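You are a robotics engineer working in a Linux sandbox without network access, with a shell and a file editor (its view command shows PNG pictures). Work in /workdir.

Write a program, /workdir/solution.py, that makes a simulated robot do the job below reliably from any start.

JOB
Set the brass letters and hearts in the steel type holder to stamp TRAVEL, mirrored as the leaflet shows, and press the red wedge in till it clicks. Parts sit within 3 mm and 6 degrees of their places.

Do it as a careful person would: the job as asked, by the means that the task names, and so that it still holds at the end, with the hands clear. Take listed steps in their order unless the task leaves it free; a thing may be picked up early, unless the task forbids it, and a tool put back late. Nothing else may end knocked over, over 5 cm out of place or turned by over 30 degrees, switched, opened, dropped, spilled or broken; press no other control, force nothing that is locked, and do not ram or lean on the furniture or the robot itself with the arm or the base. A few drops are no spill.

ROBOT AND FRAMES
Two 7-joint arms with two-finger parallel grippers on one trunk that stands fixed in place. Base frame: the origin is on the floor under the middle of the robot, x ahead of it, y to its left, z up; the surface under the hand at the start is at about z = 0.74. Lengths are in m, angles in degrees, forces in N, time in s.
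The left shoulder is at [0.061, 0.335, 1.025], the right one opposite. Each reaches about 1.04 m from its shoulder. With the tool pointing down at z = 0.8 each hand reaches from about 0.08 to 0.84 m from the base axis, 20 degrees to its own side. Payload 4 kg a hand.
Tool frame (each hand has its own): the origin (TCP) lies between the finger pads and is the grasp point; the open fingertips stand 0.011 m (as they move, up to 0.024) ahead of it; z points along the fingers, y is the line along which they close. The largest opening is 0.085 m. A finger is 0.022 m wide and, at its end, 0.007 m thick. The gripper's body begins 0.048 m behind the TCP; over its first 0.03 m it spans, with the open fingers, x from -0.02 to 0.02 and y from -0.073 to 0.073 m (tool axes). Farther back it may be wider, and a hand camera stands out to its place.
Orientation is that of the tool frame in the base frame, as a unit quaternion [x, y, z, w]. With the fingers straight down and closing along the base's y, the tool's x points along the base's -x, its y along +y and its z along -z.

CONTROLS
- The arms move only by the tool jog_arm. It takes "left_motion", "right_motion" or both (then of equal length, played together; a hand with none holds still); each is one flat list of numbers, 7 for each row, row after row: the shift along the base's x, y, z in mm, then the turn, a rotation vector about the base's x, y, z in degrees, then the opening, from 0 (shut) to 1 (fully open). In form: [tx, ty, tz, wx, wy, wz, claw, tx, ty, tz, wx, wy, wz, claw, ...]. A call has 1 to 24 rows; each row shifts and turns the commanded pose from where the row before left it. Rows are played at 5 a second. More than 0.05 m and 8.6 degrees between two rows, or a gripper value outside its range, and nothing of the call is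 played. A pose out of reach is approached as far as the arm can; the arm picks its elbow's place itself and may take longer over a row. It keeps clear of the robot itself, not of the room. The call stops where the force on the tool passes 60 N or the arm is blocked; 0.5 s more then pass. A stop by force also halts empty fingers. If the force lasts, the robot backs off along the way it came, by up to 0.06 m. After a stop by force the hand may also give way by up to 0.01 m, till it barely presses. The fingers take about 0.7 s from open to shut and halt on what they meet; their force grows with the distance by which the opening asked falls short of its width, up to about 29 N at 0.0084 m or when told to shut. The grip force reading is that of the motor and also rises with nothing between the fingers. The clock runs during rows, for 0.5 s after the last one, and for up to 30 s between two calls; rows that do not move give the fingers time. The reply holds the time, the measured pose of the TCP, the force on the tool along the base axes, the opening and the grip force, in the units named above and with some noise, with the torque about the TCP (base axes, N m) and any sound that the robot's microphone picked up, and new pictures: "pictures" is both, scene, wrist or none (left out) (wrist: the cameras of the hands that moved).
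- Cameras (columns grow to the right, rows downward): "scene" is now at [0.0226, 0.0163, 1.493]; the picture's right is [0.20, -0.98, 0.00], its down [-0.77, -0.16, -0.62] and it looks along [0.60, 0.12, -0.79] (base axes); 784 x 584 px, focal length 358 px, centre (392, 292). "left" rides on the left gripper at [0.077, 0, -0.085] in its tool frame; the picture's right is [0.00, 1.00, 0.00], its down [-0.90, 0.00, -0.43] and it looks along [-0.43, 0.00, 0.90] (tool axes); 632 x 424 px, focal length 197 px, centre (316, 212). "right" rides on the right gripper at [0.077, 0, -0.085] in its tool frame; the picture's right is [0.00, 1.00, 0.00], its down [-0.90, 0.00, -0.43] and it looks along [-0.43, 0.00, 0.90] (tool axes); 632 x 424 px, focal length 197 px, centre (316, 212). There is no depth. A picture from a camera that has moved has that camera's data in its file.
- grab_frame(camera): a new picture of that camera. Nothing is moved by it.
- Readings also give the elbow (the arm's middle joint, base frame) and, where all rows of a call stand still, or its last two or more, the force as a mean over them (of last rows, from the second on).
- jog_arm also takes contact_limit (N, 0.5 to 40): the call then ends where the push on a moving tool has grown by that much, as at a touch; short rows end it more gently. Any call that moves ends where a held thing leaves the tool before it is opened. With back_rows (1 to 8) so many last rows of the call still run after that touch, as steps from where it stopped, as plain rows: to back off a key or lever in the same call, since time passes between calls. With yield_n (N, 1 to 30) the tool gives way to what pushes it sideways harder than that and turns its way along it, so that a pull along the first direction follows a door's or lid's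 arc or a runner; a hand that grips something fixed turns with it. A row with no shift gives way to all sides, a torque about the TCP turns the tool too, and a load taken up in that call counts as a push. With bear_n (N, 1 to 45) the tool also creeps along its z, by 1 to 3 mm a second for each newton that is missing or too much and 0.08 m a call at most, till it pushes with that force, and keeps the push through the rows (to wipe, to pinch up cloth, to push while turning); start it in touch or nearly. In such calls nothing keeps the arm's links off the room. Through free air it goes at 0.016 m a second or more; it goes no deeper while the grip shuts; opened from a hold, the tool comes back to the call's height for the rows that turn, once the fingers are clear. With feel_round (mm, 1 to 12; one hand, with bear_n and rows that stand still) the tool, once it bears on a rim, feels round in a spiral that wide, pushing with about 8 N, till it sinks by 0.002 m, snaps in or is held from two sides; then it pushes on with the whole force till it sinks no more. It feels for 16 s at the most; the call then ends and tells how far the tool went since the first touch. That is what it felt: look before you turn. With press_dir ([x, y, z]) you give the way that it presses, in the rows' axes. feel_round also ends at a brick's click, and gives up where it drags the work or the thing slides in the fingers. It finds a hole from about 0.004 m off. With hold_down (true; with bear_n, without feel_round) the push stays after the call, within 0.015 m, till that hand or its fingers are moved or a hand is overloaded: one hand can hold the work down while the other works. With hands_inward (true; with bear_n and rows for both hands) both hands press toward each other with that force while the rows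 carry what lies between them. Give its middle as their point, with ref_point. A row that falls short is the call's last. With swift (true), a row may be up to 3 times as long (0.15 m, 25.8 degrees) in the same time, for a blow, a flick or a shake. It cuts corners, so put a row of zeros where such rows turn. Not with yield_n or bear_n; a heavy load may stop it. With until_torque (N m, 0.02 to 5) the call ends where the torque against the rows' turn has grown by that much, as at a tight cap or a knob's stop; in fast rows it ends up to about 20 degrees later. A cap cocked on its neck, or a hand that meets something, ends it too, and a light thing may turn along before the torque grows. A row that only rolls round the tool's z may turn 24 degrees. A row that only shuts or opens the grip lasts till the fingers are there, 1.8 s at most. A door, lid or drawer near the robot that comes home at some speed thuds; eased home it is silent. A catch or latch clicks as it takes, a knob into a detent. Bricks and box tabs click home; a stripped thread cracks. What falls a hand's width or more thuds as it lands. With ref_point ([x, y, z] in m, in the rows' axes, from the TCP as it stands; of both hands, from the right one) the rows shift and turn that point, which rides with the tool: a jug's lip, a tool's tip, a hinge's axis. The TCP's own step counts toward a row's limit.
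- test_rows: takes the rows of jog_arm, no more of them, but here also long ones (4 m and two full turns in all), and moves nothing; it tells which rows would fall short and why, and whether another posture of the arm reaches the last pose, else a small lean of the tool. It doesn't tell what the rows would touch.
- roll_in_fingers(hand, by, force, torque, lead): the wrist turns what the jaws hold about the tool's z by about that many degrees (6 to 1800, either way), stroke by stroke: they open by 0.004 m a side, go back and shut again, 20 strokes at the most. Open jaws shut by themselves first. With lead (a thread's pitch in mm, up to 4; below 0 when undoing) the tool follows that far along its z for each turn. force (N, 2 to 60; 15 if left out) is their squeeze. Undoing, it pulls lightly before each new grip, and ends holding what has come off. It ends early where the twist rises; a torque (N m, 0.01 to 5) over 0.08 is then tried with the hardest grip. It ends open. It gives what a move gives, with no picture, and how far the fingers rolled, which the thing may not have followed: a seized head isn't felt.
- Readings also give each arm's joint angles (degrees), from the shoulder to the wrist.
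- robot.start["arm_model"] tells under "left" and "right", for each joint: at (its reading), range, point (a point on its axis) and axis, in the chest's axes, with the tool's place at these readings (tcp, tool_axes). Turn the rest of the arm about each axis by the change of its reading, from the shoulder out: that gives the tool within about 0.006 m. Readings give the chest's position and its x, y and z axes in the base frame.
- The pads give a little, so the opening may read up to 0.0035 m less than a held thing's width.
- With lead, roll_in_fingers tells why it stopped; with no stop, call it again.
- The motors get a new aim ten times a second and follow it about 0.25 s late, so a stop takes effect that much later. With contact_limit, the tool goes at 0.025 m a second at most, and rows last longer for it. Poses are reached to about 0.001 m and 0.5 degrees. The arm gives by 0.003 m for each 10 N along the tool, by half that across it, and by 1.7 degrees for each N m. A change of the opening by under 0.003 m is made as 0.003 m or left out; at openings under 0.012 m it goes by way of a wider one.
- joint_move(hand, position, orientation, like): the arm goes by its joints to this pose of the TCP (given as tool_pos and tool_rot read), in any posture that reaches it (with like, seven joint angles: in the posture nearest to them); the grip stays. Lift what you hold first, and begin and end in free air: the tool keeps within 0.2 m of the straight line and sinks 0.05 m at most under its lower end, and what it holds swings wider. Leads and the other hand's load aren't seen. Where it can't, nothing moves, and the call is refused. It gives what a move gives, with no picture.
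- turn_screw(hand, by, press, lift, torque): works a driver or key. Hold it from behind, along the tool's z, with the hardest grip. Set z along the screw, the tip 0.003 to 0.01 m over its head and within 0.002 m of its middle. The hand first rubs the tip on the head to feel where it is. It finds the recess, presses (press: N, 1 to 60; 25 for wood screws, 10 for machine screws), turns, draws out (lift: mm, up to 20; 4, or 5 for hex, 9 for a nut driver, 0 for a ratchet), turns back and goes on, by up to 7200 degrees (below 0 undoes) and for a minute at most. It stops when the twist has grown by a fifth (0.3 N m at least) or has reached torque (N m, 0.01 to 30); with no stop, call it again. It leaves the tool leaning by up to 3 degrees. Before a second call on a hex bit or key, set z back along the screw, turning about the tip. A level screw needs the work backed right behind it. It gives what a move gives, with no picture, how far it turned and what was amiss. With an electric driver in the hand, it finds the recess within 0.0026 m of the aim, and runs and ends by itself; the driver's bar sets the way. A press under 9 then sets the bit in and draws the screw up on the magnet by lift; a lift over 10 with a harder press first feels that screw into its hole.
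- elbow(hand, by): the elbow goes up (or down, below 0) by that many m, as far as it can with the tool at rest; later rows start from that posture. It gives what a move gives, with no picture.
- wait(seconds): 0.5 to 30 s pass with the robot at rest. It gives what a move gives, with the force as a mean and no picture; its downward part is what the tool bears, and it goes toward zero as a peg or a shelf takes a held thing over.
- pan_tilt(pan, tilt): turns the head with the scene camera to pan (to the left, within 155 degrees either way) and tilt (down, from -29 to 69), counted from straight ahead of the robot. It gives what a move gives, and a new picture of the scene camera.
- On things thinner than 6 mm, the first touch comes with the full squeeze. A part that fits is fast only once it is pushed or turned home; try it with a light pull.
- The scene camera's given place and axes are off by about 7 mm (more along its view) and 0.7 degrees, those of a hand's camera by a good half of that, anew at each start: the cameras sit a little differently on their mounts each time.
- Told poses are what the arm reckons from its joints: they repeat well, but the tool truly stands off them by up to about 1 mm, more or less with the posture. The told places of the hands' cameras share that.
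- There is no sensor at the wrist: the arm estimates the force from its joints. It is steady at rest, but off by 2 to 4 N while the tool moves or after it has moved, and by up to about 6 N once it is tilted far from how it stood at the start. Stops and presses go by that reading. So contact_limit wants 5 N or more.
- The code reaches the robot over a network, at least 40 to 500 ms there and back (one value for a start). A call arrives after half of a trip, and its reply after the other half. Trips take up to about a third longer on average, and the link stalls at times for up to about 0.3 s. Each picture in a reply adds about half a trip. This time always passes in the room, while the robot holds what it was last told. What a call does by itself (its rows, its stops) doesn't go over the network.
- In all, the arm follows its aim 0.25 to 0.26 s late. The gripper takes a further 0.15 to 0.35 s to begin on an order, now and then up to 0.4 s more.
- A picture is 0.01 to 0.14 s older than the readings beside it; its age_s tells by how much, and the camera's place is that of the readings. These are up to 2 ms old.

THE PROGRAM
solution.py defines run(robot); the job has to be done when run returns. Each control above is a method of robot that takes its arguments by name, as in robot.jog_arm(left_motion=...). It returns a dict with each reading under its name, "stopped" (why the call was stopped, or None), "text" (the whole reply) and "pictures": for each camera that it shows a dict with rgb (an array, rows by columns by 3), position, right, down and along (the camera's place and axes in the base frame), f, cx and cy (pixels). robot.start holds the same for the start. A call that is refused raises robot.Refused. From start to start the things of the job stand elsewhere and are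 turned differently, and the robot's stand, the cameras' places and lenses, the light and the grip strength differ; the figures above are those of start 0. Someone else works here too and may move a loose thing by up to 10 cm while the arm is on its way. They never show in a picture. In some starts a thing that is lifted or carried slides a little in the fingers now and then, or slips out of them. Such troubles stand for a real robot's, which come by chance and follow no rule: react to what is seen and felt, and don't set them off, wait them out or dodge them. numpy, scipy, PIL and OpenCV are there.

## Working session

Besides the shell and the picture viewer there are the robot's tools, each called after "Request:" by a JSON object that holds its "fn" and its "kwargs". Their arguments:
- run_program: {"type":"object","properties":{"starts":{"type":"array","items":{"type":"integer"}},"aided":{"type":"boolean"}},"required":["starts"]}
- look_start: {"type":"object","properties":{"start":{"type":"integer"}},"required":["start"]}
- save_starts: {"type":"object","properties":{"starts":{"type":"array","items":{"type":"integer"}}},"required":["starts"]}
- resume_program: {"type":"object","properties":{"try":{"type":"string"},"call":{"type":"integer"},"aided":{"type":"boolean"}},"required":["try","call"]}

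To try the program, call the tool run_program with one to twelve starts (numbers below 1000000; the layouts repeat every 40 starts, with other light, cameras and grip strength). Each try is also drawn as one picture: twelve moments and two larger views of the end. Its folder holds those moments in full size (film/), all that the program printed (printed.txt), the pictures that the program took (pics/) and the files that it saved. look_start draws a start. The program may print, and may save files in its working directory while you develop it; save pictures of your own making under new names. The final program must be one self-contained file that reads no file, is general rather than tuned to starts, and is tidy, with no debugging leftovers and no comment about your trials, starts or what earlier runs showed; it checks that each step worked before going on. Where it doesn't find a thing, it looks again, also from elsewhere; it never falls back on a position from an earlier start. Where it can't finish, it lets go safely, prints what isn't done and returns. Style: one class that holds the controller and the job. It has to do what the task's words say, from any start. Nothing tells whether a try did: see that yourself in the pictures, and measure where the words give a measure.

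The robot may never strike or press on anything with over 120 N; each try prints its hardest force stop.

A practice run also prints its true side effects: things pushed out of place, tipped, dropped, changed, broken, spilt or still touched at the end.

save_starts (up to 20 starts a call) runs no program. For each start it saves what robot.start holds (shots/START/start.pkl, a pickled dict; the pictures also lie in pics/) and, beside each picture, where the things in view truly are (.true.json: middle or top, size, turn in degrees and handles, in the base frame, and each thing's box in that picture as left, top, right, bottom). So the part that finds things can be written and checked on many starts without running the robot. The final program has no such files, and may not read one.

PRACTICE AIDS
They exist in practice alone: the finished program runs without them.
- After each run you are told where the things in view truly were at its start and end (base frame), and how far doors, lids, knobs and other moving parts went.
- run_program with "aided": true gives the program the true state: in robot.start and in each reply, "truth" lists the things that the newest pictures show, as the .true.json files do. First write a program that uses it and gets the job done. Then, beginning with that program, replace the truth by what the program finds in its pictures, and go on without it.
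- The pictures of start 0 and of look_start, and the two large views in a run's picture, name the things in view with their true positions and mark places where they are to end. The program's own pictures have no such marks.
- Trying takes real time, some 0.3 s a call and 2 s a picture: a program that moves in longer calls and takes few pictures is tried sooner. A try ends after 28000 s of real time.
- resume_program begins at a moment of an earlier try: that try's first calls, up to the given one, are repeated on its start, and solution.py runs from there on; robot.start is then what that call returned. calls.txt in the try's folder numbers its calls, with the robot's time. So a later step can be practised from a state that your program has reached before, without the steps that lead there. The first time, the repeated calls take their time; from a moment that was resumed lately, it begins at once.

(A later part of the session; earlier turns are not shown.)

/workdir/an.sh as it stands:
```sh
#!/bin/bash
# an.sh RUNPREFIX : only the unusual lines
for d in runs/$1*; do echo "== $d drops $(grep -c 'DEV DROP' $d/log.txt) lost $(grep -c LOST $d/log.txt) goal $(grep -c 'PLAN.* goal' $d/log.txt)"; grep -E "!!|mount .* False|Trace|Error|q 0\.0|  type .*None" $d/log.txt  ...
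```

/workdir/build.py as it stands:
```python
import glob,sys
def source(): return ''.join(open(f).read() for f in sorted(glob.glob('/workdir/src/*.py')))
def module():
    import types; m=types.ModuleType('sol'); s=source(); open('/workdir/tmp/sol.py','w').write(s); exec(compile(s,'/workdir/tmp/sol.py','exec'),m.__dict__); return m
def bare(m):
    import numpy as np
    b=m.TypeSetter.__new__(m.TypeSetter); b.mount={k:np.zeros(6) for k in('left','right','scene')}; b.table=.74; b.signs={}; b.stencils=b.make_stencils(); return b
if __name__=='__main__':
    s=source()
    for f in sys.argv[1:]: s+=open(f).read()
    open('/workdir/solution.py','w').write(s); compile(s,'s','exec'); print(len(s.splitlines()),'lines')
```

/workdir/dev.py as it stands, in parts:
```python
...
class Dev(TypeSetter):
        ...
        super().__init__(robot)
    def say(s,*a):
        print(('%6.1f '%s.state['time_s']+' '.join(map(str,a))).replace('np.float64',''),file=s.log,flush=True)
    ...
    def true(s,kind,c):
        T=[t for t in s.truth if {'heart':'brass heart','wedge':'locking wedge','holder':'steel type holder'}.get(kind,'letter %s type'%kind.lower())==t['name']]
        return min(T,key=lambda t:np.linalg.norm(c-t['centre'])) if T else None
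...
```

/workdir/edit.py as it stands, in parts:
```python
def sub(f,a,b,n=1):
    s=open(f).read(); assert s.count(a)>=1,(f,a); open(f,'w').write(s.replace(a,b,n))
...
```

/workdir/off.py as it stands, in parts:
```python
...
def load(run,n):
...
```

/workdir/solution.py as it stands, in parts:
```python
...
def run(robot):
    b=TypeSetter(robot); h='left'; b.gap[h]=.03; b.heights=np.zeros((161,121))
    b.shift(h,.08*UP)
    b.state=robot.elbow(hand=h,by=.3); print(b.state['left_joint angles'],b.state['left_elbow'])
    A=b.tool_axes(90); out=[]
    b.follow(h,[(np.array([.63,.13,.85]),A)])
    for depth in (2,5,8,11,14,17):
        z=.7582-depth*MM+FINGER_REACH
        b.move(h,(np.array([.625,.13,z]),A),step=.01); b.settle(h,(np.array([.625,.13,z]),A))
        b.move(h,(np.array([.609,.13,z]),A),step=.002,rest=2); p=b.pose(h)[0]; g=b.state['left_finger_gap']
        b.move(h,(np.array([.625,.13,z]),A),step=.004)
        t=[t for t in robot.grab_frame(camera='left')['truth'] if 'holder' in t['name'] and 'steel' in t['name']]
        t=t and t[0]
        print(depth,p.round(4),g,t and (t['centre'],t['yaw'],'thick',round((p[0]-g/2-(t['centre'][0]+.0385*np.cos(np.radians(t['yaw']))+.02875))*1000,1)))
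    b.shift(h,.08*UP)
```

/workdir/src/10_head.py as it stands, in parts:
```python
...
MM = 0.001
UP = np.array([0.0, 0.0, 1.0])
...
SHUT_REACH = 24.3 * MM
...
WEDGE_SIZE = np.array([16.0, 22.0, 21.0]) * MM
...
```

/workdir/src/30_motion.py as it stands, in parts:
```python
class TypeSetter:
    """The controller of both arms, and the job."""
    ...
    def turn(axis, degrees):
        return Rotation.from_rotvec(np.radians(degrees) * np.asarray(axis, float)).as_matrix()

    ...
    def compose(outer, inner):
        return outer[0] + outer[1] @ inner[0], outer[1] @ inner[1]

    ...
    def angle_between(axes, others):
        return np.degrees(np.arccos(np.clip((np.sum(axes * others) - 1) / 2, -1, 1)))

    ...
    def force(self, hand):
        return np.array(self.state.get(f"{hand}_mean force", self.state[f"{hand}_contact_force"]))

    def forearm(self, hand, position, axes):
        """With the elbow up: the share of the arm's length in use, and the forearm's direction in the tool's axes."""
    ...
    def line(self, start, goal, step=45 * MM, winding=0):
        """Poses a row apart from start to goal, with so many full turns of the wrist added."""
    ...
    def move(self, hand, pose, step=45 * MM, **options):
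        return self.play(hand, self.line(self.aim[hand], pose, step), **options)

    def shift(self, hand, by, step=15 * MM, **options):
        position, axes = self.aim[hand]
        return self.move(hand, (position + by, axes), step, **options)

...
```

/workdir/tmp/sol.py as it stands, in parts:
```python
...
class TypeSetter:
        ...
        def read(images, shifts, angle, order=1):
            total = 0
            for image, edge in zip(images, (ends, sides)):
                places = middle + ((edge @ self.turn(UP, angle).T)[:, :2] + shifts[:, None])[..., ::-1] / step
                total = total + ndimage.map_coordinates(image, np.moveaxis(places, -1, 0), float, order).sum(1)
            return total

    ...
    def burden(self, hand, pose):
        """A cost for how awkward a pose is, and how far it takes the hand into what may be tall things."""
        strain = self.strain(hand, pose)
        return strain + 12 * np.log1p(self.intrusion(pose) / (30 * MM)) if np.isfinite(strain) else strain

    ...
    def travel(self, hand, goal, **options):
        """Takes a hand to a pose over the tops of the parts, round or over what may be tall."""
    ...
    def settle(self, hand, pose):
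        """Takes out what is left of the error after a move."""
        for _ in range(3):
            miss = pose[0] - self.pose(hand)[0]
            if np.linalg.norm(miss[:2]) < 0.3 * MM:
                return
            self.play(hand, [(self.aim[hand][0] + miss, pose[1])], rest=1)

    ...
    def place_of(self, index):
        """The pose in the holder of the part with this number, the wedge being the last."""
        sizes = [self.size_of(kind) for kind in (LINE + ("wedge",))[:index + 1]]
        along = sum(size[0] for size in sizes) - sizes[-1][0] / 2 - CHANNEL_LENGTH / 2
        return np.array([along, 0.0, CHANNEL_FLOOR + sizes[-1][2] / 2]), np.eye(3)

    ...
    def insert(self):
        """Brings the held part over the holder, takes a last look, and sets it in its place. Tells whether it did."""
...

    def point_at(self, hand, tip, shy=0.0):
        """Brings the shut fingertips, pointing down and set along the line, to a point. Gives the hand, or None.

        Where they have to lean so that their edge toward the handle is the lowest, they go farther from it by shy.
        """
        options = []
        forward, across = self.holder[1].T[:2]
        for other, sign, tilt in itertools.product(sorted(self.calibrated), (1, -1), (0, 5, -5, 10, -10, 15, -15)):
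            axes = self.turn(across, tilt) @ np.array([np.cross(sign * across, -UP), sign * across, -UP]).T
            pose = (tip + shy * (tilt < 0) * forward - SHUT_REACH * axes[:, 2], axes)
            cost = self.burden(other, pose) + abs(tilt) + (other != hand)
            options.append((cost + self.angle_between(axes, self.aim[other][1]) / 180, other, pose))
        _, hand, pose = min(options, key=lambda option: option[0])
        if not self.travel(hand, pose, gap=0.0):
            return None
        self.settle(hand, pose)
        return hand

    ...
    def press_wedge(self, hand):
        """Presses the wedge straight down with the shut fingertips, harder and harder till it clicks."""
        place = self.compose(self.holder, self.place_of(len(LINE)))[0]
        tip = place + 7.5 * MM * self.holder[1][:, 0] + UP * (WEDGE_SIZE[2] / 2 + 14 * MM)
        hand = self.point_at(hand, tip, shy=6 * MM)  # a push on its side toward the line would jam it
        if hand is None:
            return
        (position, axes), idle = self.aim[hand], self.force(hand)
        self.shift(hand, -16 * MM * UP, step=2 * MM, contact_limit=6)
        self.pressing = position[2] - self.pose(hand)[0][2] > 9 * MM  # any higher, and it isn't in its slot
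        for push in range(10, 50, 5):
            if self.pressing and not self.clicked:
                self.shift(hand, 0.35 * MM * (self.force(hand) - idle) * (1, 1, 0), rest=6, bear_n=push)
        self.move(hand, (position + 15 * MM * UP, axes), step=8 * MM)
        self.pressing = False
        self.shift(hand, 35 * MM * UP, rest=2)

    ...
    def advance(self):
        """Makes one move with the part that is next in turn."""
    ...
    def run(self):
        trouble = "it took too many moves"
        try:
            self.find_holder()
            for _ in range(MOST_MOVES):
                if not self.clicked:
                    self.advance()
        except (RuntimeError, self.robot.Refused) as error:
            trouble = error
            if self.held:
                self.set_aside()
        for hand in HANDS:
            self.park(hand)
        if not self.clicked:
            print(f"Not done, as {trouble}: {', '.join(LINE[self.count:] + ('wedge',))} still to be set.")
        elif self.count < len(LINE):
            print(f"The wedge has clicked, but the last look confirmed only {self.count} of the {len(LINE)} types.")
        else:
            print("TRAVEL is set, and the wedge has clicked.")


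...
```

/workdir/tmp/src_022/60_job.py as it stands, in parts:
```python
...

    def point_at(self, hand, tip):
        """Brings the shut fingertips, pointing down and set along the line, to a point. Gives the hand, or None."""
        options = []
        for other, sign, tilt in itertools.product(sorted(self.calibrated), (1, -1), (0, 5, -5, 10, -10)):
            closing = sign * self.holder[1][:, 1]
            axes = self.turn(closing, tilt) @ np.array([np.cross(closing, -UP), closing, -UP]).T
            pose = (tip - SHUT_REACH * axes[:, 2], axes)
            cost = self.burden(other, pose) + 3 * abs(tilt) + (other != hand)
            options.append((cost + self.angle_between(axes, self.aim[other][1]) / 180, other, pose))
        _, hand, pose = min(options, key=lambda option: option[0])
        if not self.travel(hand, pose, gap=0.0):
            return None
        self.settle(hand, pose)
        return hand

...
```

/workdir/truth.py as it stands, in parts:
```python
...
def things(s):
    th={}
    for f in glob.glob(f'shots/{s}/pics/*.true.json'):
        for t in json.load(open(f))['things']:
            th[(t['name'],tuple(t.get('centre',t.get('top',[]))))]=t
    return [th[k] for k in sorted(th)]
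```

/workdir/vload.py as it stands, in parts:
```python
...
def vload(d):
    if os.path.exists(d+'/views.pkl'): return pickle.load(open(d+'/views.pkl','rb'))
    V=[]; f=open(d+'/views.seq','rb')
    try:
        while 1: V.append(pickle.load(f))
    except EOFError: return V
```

```bash
cd /workdir && cat runs/027_start126/printed.txt | cut -c1-400 | tail -30; cat truth.py | head -30; python - <<'E'
import json,glob,numpy as np
for s in range(40):
    fs=glob.glob(f'shots/{s}/pics/*scene*.true.json')
    if not fs: continue
    T=json.load(open(fs[0])); T=T if isinstance(T,list) else T.get('things',T)
    for t in T:
        if t['name']=='steel type holder':
            c=np.array(t['centre']); a=np.radians(t['yaw']); f=np.array([np.cos(a),np.sin(a),0])
            w=c+f*(.0385+.070)
            print(s,c.round(3),t['yaw'],'wedge',w[:2].round(3),'L %.3f R %.3f'%(np.hypot(w[0]-.061,w[1]-.335),np.hypot(w[0]-.061,w[1]+.335)))
E
```

```text
TRAVEL is set, and the wedge has clicked.
pics 78 cpu 41 MB 236
import json,glob
def things(s):
    th={}
    for f in glob.glob(f'shots/{s}/pics/*.true.json'):
        for t in json.load(open(f))['things']:
            th[(t['name'],tuple(t.get('centre',t.get('top',[]))))]=t
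    return [th[k] for k in sorted(th)]
1 [0.56  0.118 0.749] -90.0 wedge [0.56  0.009] L 0.596 R 0.606
2 [0.56  0.068 0.749] -90.0 wedge [ 0.56  -0.041] L 0.625 R 0.579
3 [0.56  0.018 0.749] -90.0 wedge [ 0.56  -0.091] L 0.656 R 0.556
4 [ 0.61  -0.032  0.749] -90.0 wedge [ 0.61 -0.14] L 0.726 R 0.582
5 [0.56  0.018 0.749] -90.0 wedge [ 0.56  -0.091] L 0.656 R 0.556
9 [ 0.61  -0.032  0.749] -90.0 wedge [ 0.61 -0.14] L 0.726 R 0.582
16 [0.56  0.018 0.749] -90.0 wedge [ 0.56  -0.091] L 0.656 R 0.556
17 [0.56  0.018 0.749] -90.0 wedge [ 0.56  -0.091] L 0.656 R 0.556
18 [0.66  0.068 0.749] -90.0 wedge [ 0.66  -0.041] L 0.707 R 0.667
19 [0.61  0.068 0.749] -90.0 wedge [ 0.61  -0.041] L 0.665 R 0.623
21 [ 0.66  -0.032  0.749] -90.0 wedge [ 0.66 -0.14] L 0.765 R 0.630
22 [0.61  0.018 0.749] -90.0 wedge [ 0.61  -0.091] L 0.695 R 0.601
26 [0.61  0.068 0.749] -90.0 wedge [ 0.61  -0.041] L 0.665 R 0.623
28 [0.56  0.168 0.749] -90.0 wedge [0.56 0.06] L 0.570 R 0.636
29 [0.56  0.168 0.749] -90.0 wedge [0.56 0.06] L 0.570 R 0.636
30 [0.56  0.118 0.749] -90.0 wedge [0.56  0.009] L 0.596 R 0.606
31 [0.56  0.168 0.749] -90.0 wedge [0.56 0.06] L 0.570 R 0.636
32 [0.56  0.068 0.749] -90.0 wedge [ 0.56  -0.041] L 0.625 R 0.579
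33 [0.66  0.068 0.749] -90.0 wedge [ 0.66  -0.041] L 0.707 R 0.667
34 [0.56  0.168 0.749] -90.0 wedge [0.56 0.06] L 0.570 R 0.636
35 [ 0.66  -0.032  0.749] -90.0 wedge [ 0.66 -0.14] L 0.765 R 0.630
36 [0.66  0.068 0.749] -90.0 wedge [ 0.66  -0.041] L 0.707 R 0.667
38 [0.66  0.168 0.749] -90.0 wedge [0.66 0.06] L 0.659 R 0.717
```

```bash
cd /workdir && python - <<'E'
from truth import things
import numpy as np
for s in range(40):
    for t in things(s):
        if t['name']=='steel type holder':
            c=np.array(t['centre']); a=np.radians(t['yaw']); f=np.array([np.cos(a),np.sin(a),0])
            w=c+f*(.0385+.070)
            L,R=np.hypot(w[0]-.061,w[1]-.335),np.hypot(w[0]-.061,w[1]+.335)
            if min(L,R)>.64: print(s,c.round(3),t['yaw'],'wedge',w[:2].round(3),'L %.3f R %.3f'%(L,R))
E
grep -n "holder q" runs/027_start126/log.txt | head -3; grep -c right runs/027_start126/log.txt; grep -m3 "mount" runs/027_start126/log.txt; python - <<'E'
import sys; sys.path.insert(0,'/workdir')
from vload import *
import inspect; print(open('/workdir/vload.py').read())
E
```

```text
18 [0.66  0.068 0.749] -90.0 wedge [ 0.66  -0.041] L 0.707 R 0.667
33 [0.66  0.068 0.749] -90.0 wedge [ 0.66  -0.041] L 0.707 R 0.667
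36 [0.66  0.068 0.749] -90.0 wedge [ 0.66  -0.041] L 0.707 R 0.667
38 [0.66  0.168 0.749] -90.0 wedge [0.66 0.06] L 0.659 R 0.717
10:  38.6   holder q 0.171 moved [ -4.3 -14.2] -0.5 ('err', [-0.8, 0.1], (-0.5))
28: 155.7   holder q 0.141 moved [0.7 0.6] 0.8 ('err', [-0.1, 0.1], (0.3))
32: 169.1   holder q 0.165 moved [-0.7 -0.4] -0.3 ('err', [-0.8, -0.1], (0.1))
14
  35.1 mount left True 12 [-0.4   1.27  1.45  0.12  0.12  0.02]
  78.7 mount right True 12 [-1.58  2.35 -2.35  0.12  0.05 -0.25]
import pickle,os
def vload(d):
    if os.path.exists(d+'/views.pkl'): return pickle.load(open(d+'/views.pkl','rb'))
    V=[]; f=open(d+'/views.seq','rb')
    try:
        while 1: V.append(pickle.load(f))
    except EOFError: return V
```

```bash
cd /workdir && python - <<'E'
from truth import things
import numpy as np
print([s for s in range(40) if not any(t['name']=='steel type holder' for t in things(s))])
from vload import vload
V=vload('runs/027_start126')
for t in V[75]['truth']: print(t['name'],t['centre'],t['yaw'],t.get('tilt'))
print(V[75]['holder'],V[75]['pose'])
E
ls shots | head -50 | tr '\n' ' '
```

```text
[0, 6, 7, 8, 10, 11, 12, 13, 14, 15, 20, 23, 24, 25, 27, 37, 39]
brass heart [0.71, 0.027, 0.76] -90.0 0
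letter l type [0.71, 0.135, 0.76] -90.0 0
letter e type [0.71, 0.118, 0.76] -90.0 0
letter v type [0.71, 0.1, 0.76] -90.0 0
letter a type [0.71, 0.08, 0.76] -90.0 0
letter r type [0.71, 0.061, 0.76] -90.0 0
letter t type [0.71, 0.043, 0.76] -90.0 0
brass heart [0.71, 0.151, 0.76] -90.0 0
locking wedge [0.71, 0.01, 0.76] 91.0 0
steel type holder [0.71, 0.118, 0.749] -90.0 0
letter k type [0.705, -0.09, 0.752] -88.0 0
letter f type [0.805, -0.02, 0.752] -93.0 0
letter p type [0.817, 0.16, 0.752] -88.0 0
letter y type [0.817, 0.28, 0.752] -86.0 0
leaflet [0.987, 0.008, 0.873] -94.0 0
corner post [0.7, -0.33, 0.798] -90.0 0
(array([0.709717  , 0.08091769, 0.74      ]), array([[ 0.00642008,  0.99997939,  0.        ],
       [-0.99997939,  0.00642008,  0.        ],
       [ 0.        ,  0.        ,  1.        ]])) (array([0.6337, 0.0604, 0.8198]), array([[ 9.999840e-01,  3.999968e-03, -3.999968e-03],
       [ 3.999968e-03, -9.999920e-01, -7.999936e-06],
       [-3.999968e-03, -7.999936e-06, -9.999920e-01]]))
0 1 10 11 12 13 14 15 16 17 18 19 2 20 21 22 23 24 25 26 27 28 29 3 30 31 32 33 34 35 36 37 38 39 4 5 6 7 8 9 
```

```bash
cd /workdir && for d in runs/02[0-7]_*; do [ -f $d/log.txt ] && echo "$d $(grep ' press' $d/log.txt | wc -l) $(grep ' press' $d/log.txt | tail -1 | cut -c14-120)"; done | sed 's/  */ /g' | tail -75
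```

```text
runs/022_start12 3 s [ -0.1 -0.1 -14.6] [-5.46 -1.28 19.54] True
runs/022_start14 3 s [ 0.2 -0.2 -14.8] [-1.2 0.62 18.89] True
runs/022_start15 4 s [ 0.6 1. -14.3] [-5.03 1.12 24.13] True
runs/022_start17 5 s [ 0.1 -0.1 -13.9] [-1.6 2.33 28.65] True
runs/022_start18 4 s [ 0.7 0.5 -15.2] [-3.73 -2.44 24.32] True
runs/022_start6 12 s [ 0.1 -0.4 -14.8] [-1.53 -4.18 23.64] True
runs/023_start19 5 s [ 0.3 -0.8 -14.4] [-3.83 -0.28 29.18] True [-0.01 0.01]
runs/023_start20 3 s [ 0.2 0.4 -14. ] [-4.67 -0.67 19.37] True [0.01 0.01]
runs/023_start22 0 
runs/023_start23 3 s [ 0.2 0.7 -14.5] [-4.66 1.27 19.61] True [0. 0.]
runs/023_start24 5 s [ 0.2 0.6 -14.4] [-1.98 1.74 29.29] True [0.01 0.01]
runs/023_start25 4 s [ -0. 0.8 -14.3] [-3.73 -1.19 23.91] True [0. 0.01]
runs/023_start26 3 s [ 0. 0. -14.] [-3.89 -2.66 19.05] True [-0. 0.01]
runs/023_start27 2 s [ 0.2 -0.3 -14.4] [-0.25 0.97 14.32] True [-0. -0.]
runs/023_start28 3 s [ 0.6 0.3 -14.7] [-3.71 2.54 19.32] True [0. 0.]
runs/023_start29 0 
runs/023_start30 5 s [ 0. -0.1 -14.3] [-2.19 2.94 29.25] True [-0. 0.01]
runs/023_start46 0 
runs/024_start22 3 s [ 0.1 -0.3 -14.9] [-3.56 2.62 19.1 ] True [0. 0.01]
runs/024_start31 4 s [ 0.4 0.1 -14.8] [-1.81 2.53 24.14] True [0. 0.01]
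runs/024_start32 5 s [ 0.4 0.6 -14.5] [-1.88 0.48 29.01] True [0. 0.01]
runs/024_start33 5 s [ 0.3 0.1 -14. ] [-4.7 -2.13 29.28] True [-0.01 0.01]
runs/024_start34 3 s [ 0. -0. -14.3] [-1.82 3.06 19.02] True [-0. 0.01]
runs/024_start86 4 s [ 0.5 -0.8 -14.6] [-3.87 2.58 23.89] True [0.08 0.02]
runs/025_start35 3 s [ 0.4 -0.3 -14.9] [-3.61 -1.96 19.06] True [-0. 0.]
runs/025_start36 3 s [ 0.4 -0.6 -14.9] [-2.62 -4.25 18.95] True [-0.01 0.01]
runs/025_start37 3 s [ 0.4 -0. -14.2] [-1.5 2.33 18.94] True [0. 0.01]
runs/025_start38 5 s [ 0.5 -0.1 -14.2] [-1.590e+00 1.000e-02 2.911e+01] True [0. 0.02]
runs/025_start39 4 s [ 0.2 0.1 -14.4] [-3.26 0.59 23.86] True [-0.01 0.01]
runs/025_start40 5 s [ 0.8 0.7 -14.3] [-3.58 -3.28 29.27] True [-0.01 0.01]
runs/026_start41 5 s [ 0.3 -0.5 -14.2] [-2.46 2.8 29.01] True [0. 0.01]
runs/026_start42 3 s [ 0.5 0.1 -13.6] [-1.58 3.77 19.09] True [0.01 0.01]
runs/026_start44 5 s [ -0.4 0.4 -14.7] [-2.33 -1.16 29.34] True [-0. 0.02]
runs/027_start102 3 s [ 0.3 0.1 -14.6] [-2.87 0.62 19.2 ] True [0.01 0.01]
runs/027_start108 0 
runs/027_start113 5 s [ 0.3 -1.1 -14.9] [-2.5 -4.13 28.9 ] True [-0.01 0.02]
runs/027_start115 4 s [ -0.2 -0.2 -14. ] [-3.7 -1.65 23.91] True [-0. 0.01]
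runs/027_start116 2 s [ 0.5 -0. -15.3] [-3.63 -2.28 14.51] True [-0. 0.]
runs/027_start118 2 s [ 0.5 0.2 -15.1] [-3.87 1.04 14.12] True [-0. 0.]
runs/027_start119 4 s [ -0.8 0.4 -13.8] [-3.42 -4.22 24.76] True [-0.01 0.01]
runs/027_start126 16 s [ 1.7 0.3 -11.9] [-3.48 4.96 44.06] False [0.17 0.03]
```

```bash
cd /workdir && cat > tmp/press.py <<'E'


def run(robot):
    b=TypeSetter(robot); h='left'; b.gap[h]=.03; b.heights=np.zeros((161,121)); b.parked={'right'}; b.count=8
    b.holder=(np.array([0.709717,0.08091769,0.74]),b.turn(UP,-89.63))
    forward,across=b.holder[1].T[:2]
    place=b.compose(b.holder,b.place_of(8))[0]
    along,aside,lean_out,lean_along,quarter=VARIANT
    tip=place+along*MM*forward+aside*MM*across+UP*(WEDGE_SIZE[2]/2+14*MM)
    opts=[]
    for sign in (1,-1):
        c=sign*(forward if quarter else across)
        axes=b.turn(forward,lean_out)@b.turn(across,-lean_along)@np.array([np.cross(c,-UP),c,-UP]).T
        pose=(tip-SHUT_REACH*axes[:,2],axes); opts.append((b.angle_between(axes,b.aim[h][1]),pose))
    pose=min(opts,key=lambda o:o[0])[1]
    print('z',(pose[1][:,2]@b.holder[1]).round(3),'stretch',b.forearm(h,*pose)[0])
    print(b.travel(h,pose,gap=0.0),b.state['left_joint angles'],((b.pose(h)[0]-pose[0])/MM).round(1)); b.settle(h,pose)
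    (position,axes),idle=b.aim[h],b.force(h)
    b.shift(h,-16*MM*UP,step=2*MM,contact_limit=6); b.pressing=True
    def rep(tag):
        w=[t for t in robot.grab_frame(camera=h)['truth'] if 'wedge' in t['name']]
        print(tag,((b.pose(h)[0]-position)@b.holder[1]/MM).round(1),(b.force(h)-idle).round(1),b.clicked,(b.pose(h)[1][:,2]@b.holder[1])[:2].round(2),w and (w[0]['centre'],w[0]['yaw'],w[0]['tilt']))
    rep('touch')
    for push in range(10,50,5):
        if not b.clicked:
            b.shift(h,.35*MM*(b.force(h)-idle)*(1,1,0),rest=6,bear_n=push); rep(push)
    b.move(h,(position+15*MM*UP,axes),step=8*MM); b.pressing=False; b.shift(h,35*MM*UP,rest=2); rep('end')
E
cat > pv.sh <<'E'
#!/bin/bash
cd /workdir; echo "VARIANT=($1)" > tmp/var.py; python build.py ${2:-tmp/press.py} tmp/var.py
E
chmod +x pv.sh; ./pv.sh 7.5,0,4,0,0
```

```text
1610 lines
```

Request:
{"fn": "resume_program", "kwargs": {"try": "027_start126", "call": 390, "aided": true}}

```text
start 126: the program ran to its end; ended at 712 s after 14 calls; force stops 0; side effects: none; picture: runs/031_start126/film.png
truly, at the start (base frame, m): brass heart middle [0.748, 0.39, 0.752], turned -125.0 degrees; letter l type middle [0.81, 0.048, 0.752], turned 172.0 degrees; letter e type middle [0.591, 0.025, 0.752], turned 180.0 degrees; letter v type middle [0.718, 0.341, 0.752], turned 136.0 degrees; letter a type middle [0.689, -0.174, 0.752], turned 74.0 degrees; letter r type middle [0.74, 0.291, 0.752], turned 157.0 degrees; letter t type middle [0.629, 0.01, 0.752], turned 119.0 degrees; brass heart middle [0.768, -0.141, 0.752], turned -31.0 degrees; locking wedge middle [0.537, 0.168, 0.748], turned -94.0 degrees; brass candle cup middle [0.505, 0.546, 0.752], turned -180.0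 degrees; corner post middle [0.7, -0.33, 0.798], turned -90.0 degrees; letter k type middle [0.705, -0.09, 0.752], turned -88.0 degrees; brass candle cup middle [0.565, 0.582, 0.752], turned -180.0 degrees; heart figure middle [0.67, 0.55, 0.769], turned -90.0 degrees; steel type holder middle [0.71, 0.118, 0.749], turned -90.0 degrees; brass candle cup middle [0.505, 0.618, 0.752], turned -180.0 degrees
truly, at the end (base frame, m): brass heart middle [0.71, 0.027, 0.76], turned -89.0 degrees; letter l type middle [0.71, 0.135, 0.76], turned -90.0 degrees; letter e type middle [0.71, 0.118, 0.76], turned -90.0 degrees; letter v type middle [0.71, 0.1, 0.76], turned -90.0 degrees; letter a type middle [0.71, 0.08, 0.76], turned -90.0 degrees; letter r type middle [0.71, 0.06, 0.76], turned -90.0 degrees; letter t type middle [0.71, 0.043, 0.76], turned -90.0 degrees; brass heart middle [0.71, 0.151, 0.76], turned -90.0 degrees; locking wedge middle [0.71, 0.01, 0.759], turned 90.0 degrees; steel type holder middle [0.71, 0.118, 0.749], turned -90.0 degrees; letter k type middle [0.705, -0.09, 0.752], turned -88.0 degrees; letter f type middle [0.805, -0.02, 0.752], turned -93.0 degrees; letter p type middle [0.817, 0.16, 0.752], turned -88.0 degrees; leaflet middle [0.987, 0.008, 0.873], turned -94.0 degrees; letter y type middle [0.817, 0.28, 0.752], turned -86.0 degrees; corner post middle [0.7, -0.33, 0.798], turned -90.0 degrees
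z [-0.     0.07  -0.998] stretch 0.9754533360841973
True [17.8, 76.2, -54.1, 28.4, 54.6, 83.2, 48.9] [-0.2 -0.1 -0.4]
touch [ -0.1   0.1 -12.5] [0.1 0.7 5.6] False [0.   0.07] ([0.71, 0.01, 0.76], 90.0, 1)
10 [ -0.1   0.6 -12.6] [-1.9  1.7  9.5] False [0.   0.08] ([0.71, 0.01, 0.76], 90.0, 0)
15 [ -0.1   0.5 -12.7] [-2.7  1.6 14.2] False [0.   0.08] ([0.71, 0.01, 0.76], 90.0, 0)
20 [ -0.1   0.5 -12.8] [-4.8  2.8 19.4] False [0.   0.08] ([0.71, 0.01, 0.76], 90.0, 0)
25 [ -0.3   0.1 -14.1] [-3.8  2.1 24. ] True [0.01 0.08] ([0.71, 0.01, 0.759], 90.0, 0)
end [ 0.6  1.2 31.1] [ 0.4 -0.4  0.4] True [0.01 0.07] ([0.71, 0.01, 0.759], 90.0, 0)
```

```bash
cd /workdir && ./pv.sh 7.5,0,9,0,0
```

```text
1610 lines
```

Request:
{"fn": "resume_program", "kwargs": {"try": "027_start126", "call": 390, "aided": true}}

```text
start 126: the program ran to its end; ended at 716 s after 18 calls; force stops 0; side effects: none; picture: runs/032_start126/film.png
truly, at the start (base frame, m): brass heart middle [0.748, 0.39, 0.752], turned -125.0 degrees; letter l type middle [0.81, 0.048, 0.752], turned 172.0 degrees; letter e type middle [0.591, 0.025, 0.752], turned 180.0 degrees; letter v type middle [0.718, 0.341, 0.752], turned 136.0 degrees; letter a type middle [0.689, -0.174, 0.752], turned 74.0 degrees; letter r type middle [0.74, 0.291, 0.752], turned 157.0 degrees; letter t type middle [0.629, 0.01, 0.752], turned 119.0 degrees; brass heart middle [0.768, -0.141, 0.752], turned -31.0 degrees; locking wedge middle [0.537, 0.168, 0.748], turned -94.0 degrees; brass candle cup middle [0.505, 0.546, 0.752], turned -180.0 degrees; corner post middle [0.7, -0.33, 0.798], turned -90.0 degrees; letter k type middle [0.705, -0.09, 0.752], turned -88.0 degrees; brass candle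 cup middle [0.565, 0.582, 0.752], turned -180.0 degrees; heart figure middle [0.67, 0.55, 0.769], turned -90.0 degrees; steel type holder middle [0.71, 0.118, 0.749], turned -90.0 degrees; brass candle cup middle [0.505, 0.618, 0.752], turned -180.0 degrees
truly, at the end (base frame, m): brass heart middle [0.71, 0.027, 0.76], turned -89.0 degrees; letter l type middle [0.71, 0.135, 0.76], turned -90.0 degrees; letter e type middle [0.71, 0.118, 0.76], turned -90.0 degrees; letter v type middle [0.71, 0.1, 0.76], turned -90.0 degrees; letter a type middle [0.71, 0.08, 0.76], turned -90.0 degrees; letter r type middle [0.71, 0.06, 0.76], turned -90.0 degrees; letter t type middle [0.71, 0.043, 0.76], turned -90.0 degrees; brass heart middle [0.71, 0.151, 0.76], turned -90.0 degrees; locking wedge middle [0.71, 0.01, 0.759], turned 90.0 degrees; steel type holder middle [0.71, 0.118, 0.749], turned -90.0 degrees; letter k type middle [0.705, -0.09, 0.752], turned -88.0 degrees; letter f type middle [0.805, -0.02, 0.752], turned -93.0 degrees; letter p type middle [0.817, 0.16, 0.752], turned -88.0 degrees; leaflet middle [0.987, 0.008, 0.873], turned -94.0 degrees; letter y type middle [0.817, 0.28, 0.752], turned -86.0 degrees; corner post middle [0.7, -0.33, 0.798], turned -90.0 degrees
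z [ 0.     0.156 -0.988] stretch 0.9405969078282589
True [14.3, 73.0, -55.3, 41.8, 59.7, 75.5, 40.5] [-0.5  0.1  0.2]
touch [ -0.2   0.4 -11.9] [ 0.3 -0.1  1.2] False [0.   0.16] ([0.71, 0.01, 0.76], 90.0, 0)
10 [  0.4   1.8 -12.2] [-2.7  1.4  8.8] False [0.   0.16] ([0.71, 0.01, 0.76], 90.0, 1)
15 [  0.5   1.8 -12.3] [-4.2  1.5 13.7] False [0.   0.16] ([0.71, 0.01, 0.76], 90.0, 0)
20 [  0.5   1.7 -12.4] [-4.9  2.2 18.5] False [0.   0.17] ([0.711, 0.01, 0.76], 90.0, 0)
25 [  0.4   1.6 -12.5] [-4.3  1.5 23.6] False [0.   0.17] ([0.711, 0.01, 0.759], 90.0, 0)
30 [  0.    1.1 -13.4] [-5.2  1.2 27.8] True [0.   0.18] ([0.71, 0.01, 0.759], 90.0, 0)
end [ 0.4  3.7 24. ] [ 0.5  0.7 -0.5] True [0.   0.16] ([0.71, 0.01, 0.759], 90.0, 0)
```

```bash
cd /workdir && cat edit.py && cat > tmp/e33.py <<'E'
import sys; sys.path.insert(0,'/workdir')
from edit import *
sub(J,'''    def point_at(self, hand, tip, shy=0.0):
        """Brings the shut fingertips, pointing down and set along the line, to a point. Gives the hand, or None.

        Where they have to lean so that their edge toward the handle is the lowest, they go farther from it by shy.
        """
''','''    def point_at(self, hand, tip):
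        """Brings the shut fingertips to a point, with their long edges level along the line. Gives the hand, or None."""
''')
sub(J,'''(0, 5, -5, 10, -10, 15, -15)):
            axes = self.turn(across, tilt) @ np.array([np.cross(sign * across, -UP), sign * across, -UP]).T
            pose = (tip + shy * (tilt < 0) * forward - SHUT_REACH * axes[:, 2], axes)
            cost = self.burden(other, pose) + abs(tilt) + (other != hand)''','''range(-12, 13, 3)):
            axes = self.turn(forward, tilt) @ np.array([np.cross(sign * across, -UP), sign * across, -UP]).T
            pose = (tip - SHUT_REACH * axes[:, 2], axes)
            cost = self.burden(other, pose) + abs(tilt) / 3 + (other != hand)''')
sub(J,'''        hand = self.point_at(hand, tip, shy=6 * MM)  # a push on its side toward the line would jam it
''','''        hand = self.point_at(hand, tip)
''')
E
python tmp/e33.py; awk 'length>120{print FILENAME":"FNR": "length}' src/*.py
```

```text
def sub(f,a,b,n=1):
    s=open(f).read(); assert s.count(a)>=1,(f,a); open(f,'w').write(s.replace(a,b,n))
def between(f,a,b,new):
    s=open(f).read(); i=s.index(a); j=s.index(b,i) if b else len(s); open(f,'w').write(s[:i]+new+s[j:])
H,M,V,P,J=['/workdir/src/%s.py'%n for n in('10_head','30_motion','40_vision','50_plan','60_job')]
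src/60_job.py:110: 121
```

```bash
cd /workdir && python - <<'E'
from edit import *
sub(J,'Brings the shut fingertips to a point, with their long edges level along the line. Gives the hand, or None.','Brings the shut fingertips to a point, their long edges level along the line. Gives the hand, or None.')
E
awk 'length>120{print FILENAME":"FNR": "length}' src/*.py; sed -n 108,126p src/60_job.py; python build.py dev.py devdrop.py
```

```text
    def point_at(self, hand, tip):
        """Brings the shut fingertips to a point, their long edges level along the line. Gives the hand, or None."""
        options = []
        forward, across = self.holder[1].T[:2]
        for other, sign, tilt in itertools.product(sorted(self.calibrated), (1, -1), range(-12, 13, 3)):
            axes = self.turn(forward, tilt) @ np.array([np.cross(sign * across, -UP), sign * across, -UP]).T
            pose = (tip - SHUT_REACH * axes[:, 2], axes)
            cost = self.burden(other, pose) + abs(tilt) / 3 + (other != hand)
            options.append((cost + self.angle_between(axes, self.aim[other][1]) / 180, other, pose))
        _, hand, pose = min(options, key=lambda option: option[0])
        if not self.travel(hand, pose, gap=0.0):
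            return None
        self.settle(hand, pose)
        return hand

    def close_up(self, hand):
        """Pushes the line up to the handle's end if there is a gap in it. Tells whether it did."""
        if self.count == 0 or len(self.in_line()) > self.count:
1695 lines
```

Request:
{"fn": "run_program", "kwargs": {"starts": [108,126,62,166], "aided": true}}

```text
start 108: the program ran to its end; ended at 729 s after 419 calls; force stops 0; side effects: none; picture: runs/033_start108/film.png
truly, at the start (base frame, m): brass heart middle [0.698, -0.025, 0.752], turned -147.0 degrees; letter l type middle [0.643, 0.137, 0.752], turned -98.0 degrees; letter e type middle [0.448, 0.199, 0.752], turned -87.0 degrees; letter v type middle [0.675, 0.272, 0.752], turned -107.0 degrees; letter a type middle [0.452, 0.153, 0.752], turned 41.0 degrees; letter r type middle [0.64, 0.069, 0.752], turned 101.0 degrees; letter t type middle [0.585, -0.161, 0.752], turned 4.0 degrees; brass heart middle [0.728, 0.065, 0.752], turned 169.0 degrees; locking wedge middle [0.573, 0.362, 0.748], turned -56.0 degrees; corner post middle [0.55, -0.28, 0.798], turned -90.0 degrees; letter k type middle [0.555, -0.04, 0.752], turned -88.0 degrees; corner post middle [0.61, -0.28, 0.798], turned -90.0 degrees; corner post middle [0.55, -0.34, 0.798], turned -90.0 degrees; corner post middle [0.61, -0.34, 0.798], turned -90.0 degrees; letter f type middle [0.655, 0.03, 0.752], turned -93.0 degrees; star panel middle [0.725, -0.258, 0.789], turned -90.0 degrees
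truly, at the end (base frame, m): brass heart middle [0.56, 0.077, 0.76], turned -90.0 degrees; letter l type middle [0.56, 0.185, 0.76], turned -90.0 degrees; letter e type middle [0.561, 0.168, 0.76], turned -90.0 degrees; letter v type middle [0.56, 0.15, 0.76], turned -90.0 degrees; letter a type middle [0.56, 0.13, 0.76], turned -90.0 degrees; letter r type middle [0.561, 0.11, 0.76], turned -90.0 degrees; letter t type middle [0.561, 0.093, 0.76], turned -90.0 degrees; brass heart middle [0.56, 0.201, 0.76], turned -90.0 degrees; locking wedge middle [0.56, 0.06, 0.759], turned 90.0 degrees; brass candle cup middle [0.355, 0.596, 0.752], turned 180.0 degrees; brass candle cup middle [0.415, 0.632, 0.752], turned 180.0 degrees; brass candle cup middle [0.355, 0.668, 0.752], turned 180.0 degrees; heart figure middle [0.52, 0.6, 0.769], turned -90.0 degrees; brass candle cup middle [0.415, 0.704, 0.752], turned 180.0 degrees; five figure middle [0.52, 0.668, 0.776], turned -90.0 degrees; brass candle cup middle [0.355, 0.74, 0.752], turned 180.0 degrees
TRAVEL is set, and the wedge has clicked.
pics 83 cpu 44 MB 236

start 126: the program ran to its end; ended at 973 s after 553 calls; force stops 0; side effects: none; picture: runs/033_start126/film.png
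truly, at the start (base frame, m): brass heart middle [0.748, 0.39, 0.752], turned -125.0 degrees; letter l type middle [0.81, 0.048, 0.752], turned 172.0 degrees; letter e type middle [0.591, 0.025, 0.752], turned 180.0 degrees; letter v type middle [0.718, 0.341, 0.752], turned 136.0 degrees; letter a type middle [0.689, -0.174, 0.752], turned 74.0 degrees; letter r type middle [0.74, 0.291, 0.752], turned 157.0 degrees; letter t type middle [0.629, 0.01, 0.752], turned 119.0 degrees; brass heart middle [0.768, -0.141, 0.752], turned -31.0 degrees; locking wedge middle [0.537, 0.168, 0.748], turned -94.0 degrees; brass candle cup middle [0.505, 0.546, 0.752], turned -180.0 degrees; corner post middle [0.7, -0.33, 0.798], turned -90.0 degrees; letter k type middle [0.705, -0.09, 0.752], turned -88.0 degrees; brass candle cup middle [0.565, 0.582, 0.752], turned -180.0 degrees; heart figure middle [0.67, 0.55, 0.769], turned -90.0 degrees; steel type holder middle [0.71, 0.118, 0.749], turned -90.0 degrees; brass candle cup middle [0.505, 0.618, 0.752], turned -180.0 degrees
truly, at the end (base frame, m): brass heart middle [0.71, 0.027, 0.76], turned -90.0 degrees; letter l type middle [0.71, 0.135, 0.76], turned -90.0 degrees; letter e type middle [0.71, 0.119, 0.76], turned -90.0 degrees; letter v type middle [0.71, 0.1, 0.76], turned -90.0 degrees; letter a type middle [0.71, 0.08, 0.76], turned -90.0 degrees; letter r type middle [0.71, 0.06, 0.76], turned -90.0 degrees; letter t type middle [0.71, 0.043, 0.76], turned -90.0 degrees; brass heart middle [0.71, 0.151, 0.76], turned -90.0 degrees; locking wedge middle [0.71, 0.01, 0.759], turned 90.0 degrees; brass candle cup middle [0.505, 0.546, 0.752], turned -180.0 degrees; brass candle cup middle [0.505, 0.618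, 0.752], turned -180.0 degrees; brass candle cup middle [0.565, 0.582, 0.752], turned -180.0 degrees; brass candle cup middle [0.505, 0.69, 0.752], turned -180.0 degrees; brass candle cup middle [0.565, 0.654, 0.752], turned -180.0 degrees; heart figure middle [0.67, 0.55, 0.769], turned -90.0 degrees; five figure middle [0.67, 0.618, 0.776], turned -90.0 degrees
TRAVEL is set, and the wedge has clicked.
pics 111 cpu 50 MB 236

start 62: the program ran to its end; ended at 1265 s after 612 calls; force stops 0; side effects: none; picture: runs/033_start62/film.png
truly, at the start (base frame, m): brass heart middle [0.535, -0.11, 0.752], turned -132.0 degrees; letter l type middle [0.676, -0.08, 0.752], turned 123.0 degrees; letter e type middle [0.739, -0.063, 0.752], turned 16.0 degrees; letter v type middle [0.773, 0.15, 0.752], turned -86.0 degrees; letter a type middle [0.726, -0.165, 0.752], turned 125.0 degrees; letter r type middle [0.457, 0.123, 0.752], turned -109.0 degrees; letter t type middle [0.752, -0.294, 0.752], turned 94.0 degrees; brass heart middle [0.761, -0.244, 0.752], turned 44.0 degrees; locking wedge middle [0.512, 0.071, 0.748], turned 47.0 degrees; letter k type middle [0.605, -0.19, 0.752], turned -88.0 degrees; corner post middle [0.6, -0.43, 0.798], turned -90.0 degrees; steel type holder middle [0.61, 0.018, 0.749], turned -90.0 degrees; letter y type middle [0.717, 0.18, 0.752], turned -86.0 degrees; letter p type middle [0.717, 0.06, 0.752], turned -88.0 degrees; corner post middle [0.66, -0.43, 0.798], turned -90.0 degrees; corner post middle [0.6, -0.49, 0.798], turned -90.0 degrees
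truly, at the end (base frame, m): brass heart middle [0.609, 0.051, 0.76], turned -90.0 degrees; letter l type middle [0.61, 0.035, 0.76], turned -90.0 degrees; letter e type middle [0.609, 0.018, 0.76], turned -90.0 degrees; letter v type middle [0.609, 0.0, 0.76], turned -90.0 degrees; letter a type middle [0.609, -0.02, 0.76], turned -90.0 degrees; letter r type middle [0.61, -0.04, 0.76], turned -90.0 degrees; letter t type middle [0.609, -0.057, 0.76], turned -90.0 degrees; brass heart middle [0.61, -0.073, 0.76], turned -90.0 degrees; locking wedge middle [0.61, -0.09, 0.759], turned -90.0 degrees; brass candle cup middle [0.405, 0.518, 0.752], turned 180.0 degrees; brass candle cup middle [0.405, 0.59, 0.752], turned 180.0 degrees; brass candle cup middle [0.405, 0.446, 0.752], turned 180.0 degrees; brass candle cup middle [0.465, 0.554, 0.752], turned 180.0 degrees; brass candle cup middle [0.465, 0.482, 0.752], turned 180.0 degrees; five figure middle [0.57, 0.518, 0.776], turned -90.0 degrees; flower figure middle [0.57, 0.586, 0.773], turned -90.0 degrees
TRAVEL is set, and the wedge has clicked.
pics 126 cpu 60 MB 241

start 166: the program ran to its end; ended at 754 s after 441 calls; force stops 0; side effects: none; picture: runs/033_start166/film.png
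truly, at the start (base frame, m): brass heart middle [0.748, 0.39, 0.752], turned -125.0 degrees; letter l type middle [0.81, 0.047, 0.752], turned 172.0 degrees; letter e type middle [0.591, 0.025, 0.752], turned 180.0 degrees; letter v type middle [0.718, 0.34, 0.752], turned 136.0 degrees; letter a type middle [0.689, -0.174, 0.752], turned 74.0 degrees; letter r type middle [0.74, 0.29, 0.752], turned 157.0 degrees; letter t type middle [0.629, 0.01, 0.752], turned 119.0 degrees; brass heart middle [0.768, -0.142, 0.752], turned -31.0 degrees; locking wedge middle [0.537, 0.168, 0.748], turned -94.0 degrees; brass candle cup middle [0.505, 0.546, 0.752], turned 180.0 degrees; heart figure middle [0.67, 0.55, 0.769], turned -90.0 degrees; brass candle cup middle [0.565, 0.582, 0.752], turned 180.0 degrees; brass candle cup middle [0.505, 0.618, 0.752], turned 180.0 degrees; letter y type middle [0.817, 0.28, 0.752], turned -86.0 degrees; birthday candle middle [0.775, 0.54, 0.785], turned 180.0 degrees; steel type holder middle [0.71, 0.118, 0.749], turned -90.0 degrees
truly, at the end (base frame, m): brass heart middle [0.71, 0.027, 0.76], turned -90.0 degrees; letter l type middle [0.71, 0.135, 0.76], turned -90.0 degrees; letter e type middle [0.71, 0.118, 0.76], turned -90.0 degrees; letter v type middle [0.71, 0.099, 0.76], turned -90.0 degrees; letter a type middle [0.71, 0.079, 0.76], turned -90.0 degrees; letter r type middle [0.71, 0.06, 0.76], turned -90.0 degrees; letter t type middle [0.71, 0.043, 0.76], turned -90.0 degrees; brass heart middle [0.71, 0.151, 0.76], turned -90.0 degrees; locking wedge middle [0.71, 0.009, 0.759], turned 90.0 degrees; brass candle cup middle [0.505, 0.546, 0.752], turned 180.0 degrees; brass candle cup middle [0.505, 0.618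, 0.752], turned 180.0 degrees; brass candle cup middle [0.565, 0.582, 0.752], turned 180.0 degrees; brass candle cup middle [0.505, 0.69, 0.752], turned 180.0 degrees; brass candle cup middle [0.565, 0.654, 0.752], turned 180.0 degrees; heart figure middle [0.67, 0.55, 0.769], turned -90.0 degrees; five figure middle [0.67, 0.618, 0.776], turned -90.0 degrees
TRAVEL is set, and the wedge has clicked.
pics 84 cpu 41 MB 235
```

```bash
cd /workdir && ./an.sh 033 170 16; for d in runs/033_*; do grep ' press' $d/log.txt | tail -1; done
```

```text
== runs/033_start108 drops 3 lost 5 goal 3
 167.2 !! TAKE FAILED None 0.0308
 215.0 !! carve L 5 [0.559 0.176 0.752] [30., 23., 17.], 0.76, -90, err, 1, 3, 8, -89, tilt, 52
 233.9 !! play left False None [] [42.5, 51.8, 43.8, 90.8, -42.0, 54.8, -74.5] 0.0192
 468.9 !! ELBOW right [-92, 46, -103, 108, 44, 86, 91] [-79, 11, -51, 108, 10, 66, 134]
 720.8 !! play left False None [ -0.2 -0.1 -10.3] [56.1, 55.8, 57.2, 76.5, -46.9, 72.4, -86.7] 0.0
== runs/033_start126 drops 3 lost 6 goal 9
 189.6 !! TAKE FAILED None 0.0308
 569.4 !! ELBOW right [-93, 44, -102, 108, 43, 85, 93] [-84, 13, -58, 108, 12, 66, 132]
 963.3 !! play left False None [ 1.8 0.1 -20.1] [31.3, 66.3, 14.7, 33.1, -11.2, 75.8, 65.9] 0.0
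== runs/033_start166 drops 1 lost 3 goal 7
 744.8 !! play left False None [ 1.7 0.5 -18.3] [35.0, 67.2, 30.4, 33.1, -26.3, 77.8, -108.9] 0.0
== runs/033_start62 drops 5 lost 9 goal 6
 80.8 mount left False 5 [0. 0. 0. 0. 0. 0.]
 163.6 !! TAKE FAILED None 0.0308
 226.1 !! carve heart 5 [0.609 0.048 0.752] [19., 28., 18.], 0.76, -65, err, 0, 1, 6, -177, tilt, 133
 469.3 !! carve E 5 [0.611 0.013 0.752] [24., 27., 18.], 0.76, -90, err, -1, 1, 6, 2, tilt, 33
 490.6 !! play right False None [] [26.7, 60.9, -12.3, 55.5, 11.9, 64.3, 52.3] 0.0244
 492.3 !! play right False None [-2. -1.2 -4.8] [26.6, 59.1, -12.6, 54.6, 11.6, 67.3, 52.5] 0.0228
 543.2 !! play right False None [-1. 0.9 -4.2] [26.4, 59.4, -14.3, 54.4, 13.1, 67.3, 51.7] 0.0312
 623.5 !! carve V 5 [ 0.612 -0.009 0.752] [31., 26., 20.], 0.76, -90, err, 0, 4, 7, -84, tilt, 90
 646.8 !! play left False None [] [43.7, 62.0, 31.0, 56.8, -29.5, 67.5, -106.7] 0.0236
 648.5 !! play left False None [-2.6 0.3 -5. ] [43.8, 60.3, 31.4, 55.8, -28.6, 70.6, -107.3] 0.0216
1126.3 !! ELBOW right [75, 57, 58, 83, 130, -68, 110] [56, 46, 17, 82, 165, -54, 86]
1214.5 !! ELBOW right [50, 63, 65, 73, 124, -77, -77] [28, 50, 12, 72, 169, -60, -104]
1254.0 !! play right False None [ 0.2 -0.1 -11.5] [36.2, 50.8, 27.0, 68.9, 157.5, -65.4, 81.7] 0.0
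 717.8   press [  0.1   0.1 -14.7] [-3.19  1.79 14.44] True [-0.    0.01]
 960.2   press [  0.   -0.4 -13.8] [-6.6   3.79 23.43] True [0.   0.12]
 741.7   press [  0.    0.3 -14.2] [-3.99  2.37 18.74] True [-0.    0.12]
1250.1   press [  0.7   0.1 -14.3] [-4.41 -1.78 18.98] True [-0.    0.01]
```

```bash
cd /workdir && python - <<'E'
from edit import *
sub(J,'''        except (RuntimeError, self.robot.Refused) as error:
''','''        except Exception as error:  # whatever stops the job, the hands still let go and leave
''')
sub('dev.py','''    def say(s,*a):''','''    def advance(s):
        try: super().advance()
        except Exception: s.say('!! EXC',traceback.format_exc()); raise
    def say(s,*a):''')
E
cp -r src tmp/src_033; python build.py dev.py; du -sh runs; df -h /workdir | tail -1
```

```text
1675 lines
9.1G	runs
/dev/vda        252G   11G   71G  14% /
```

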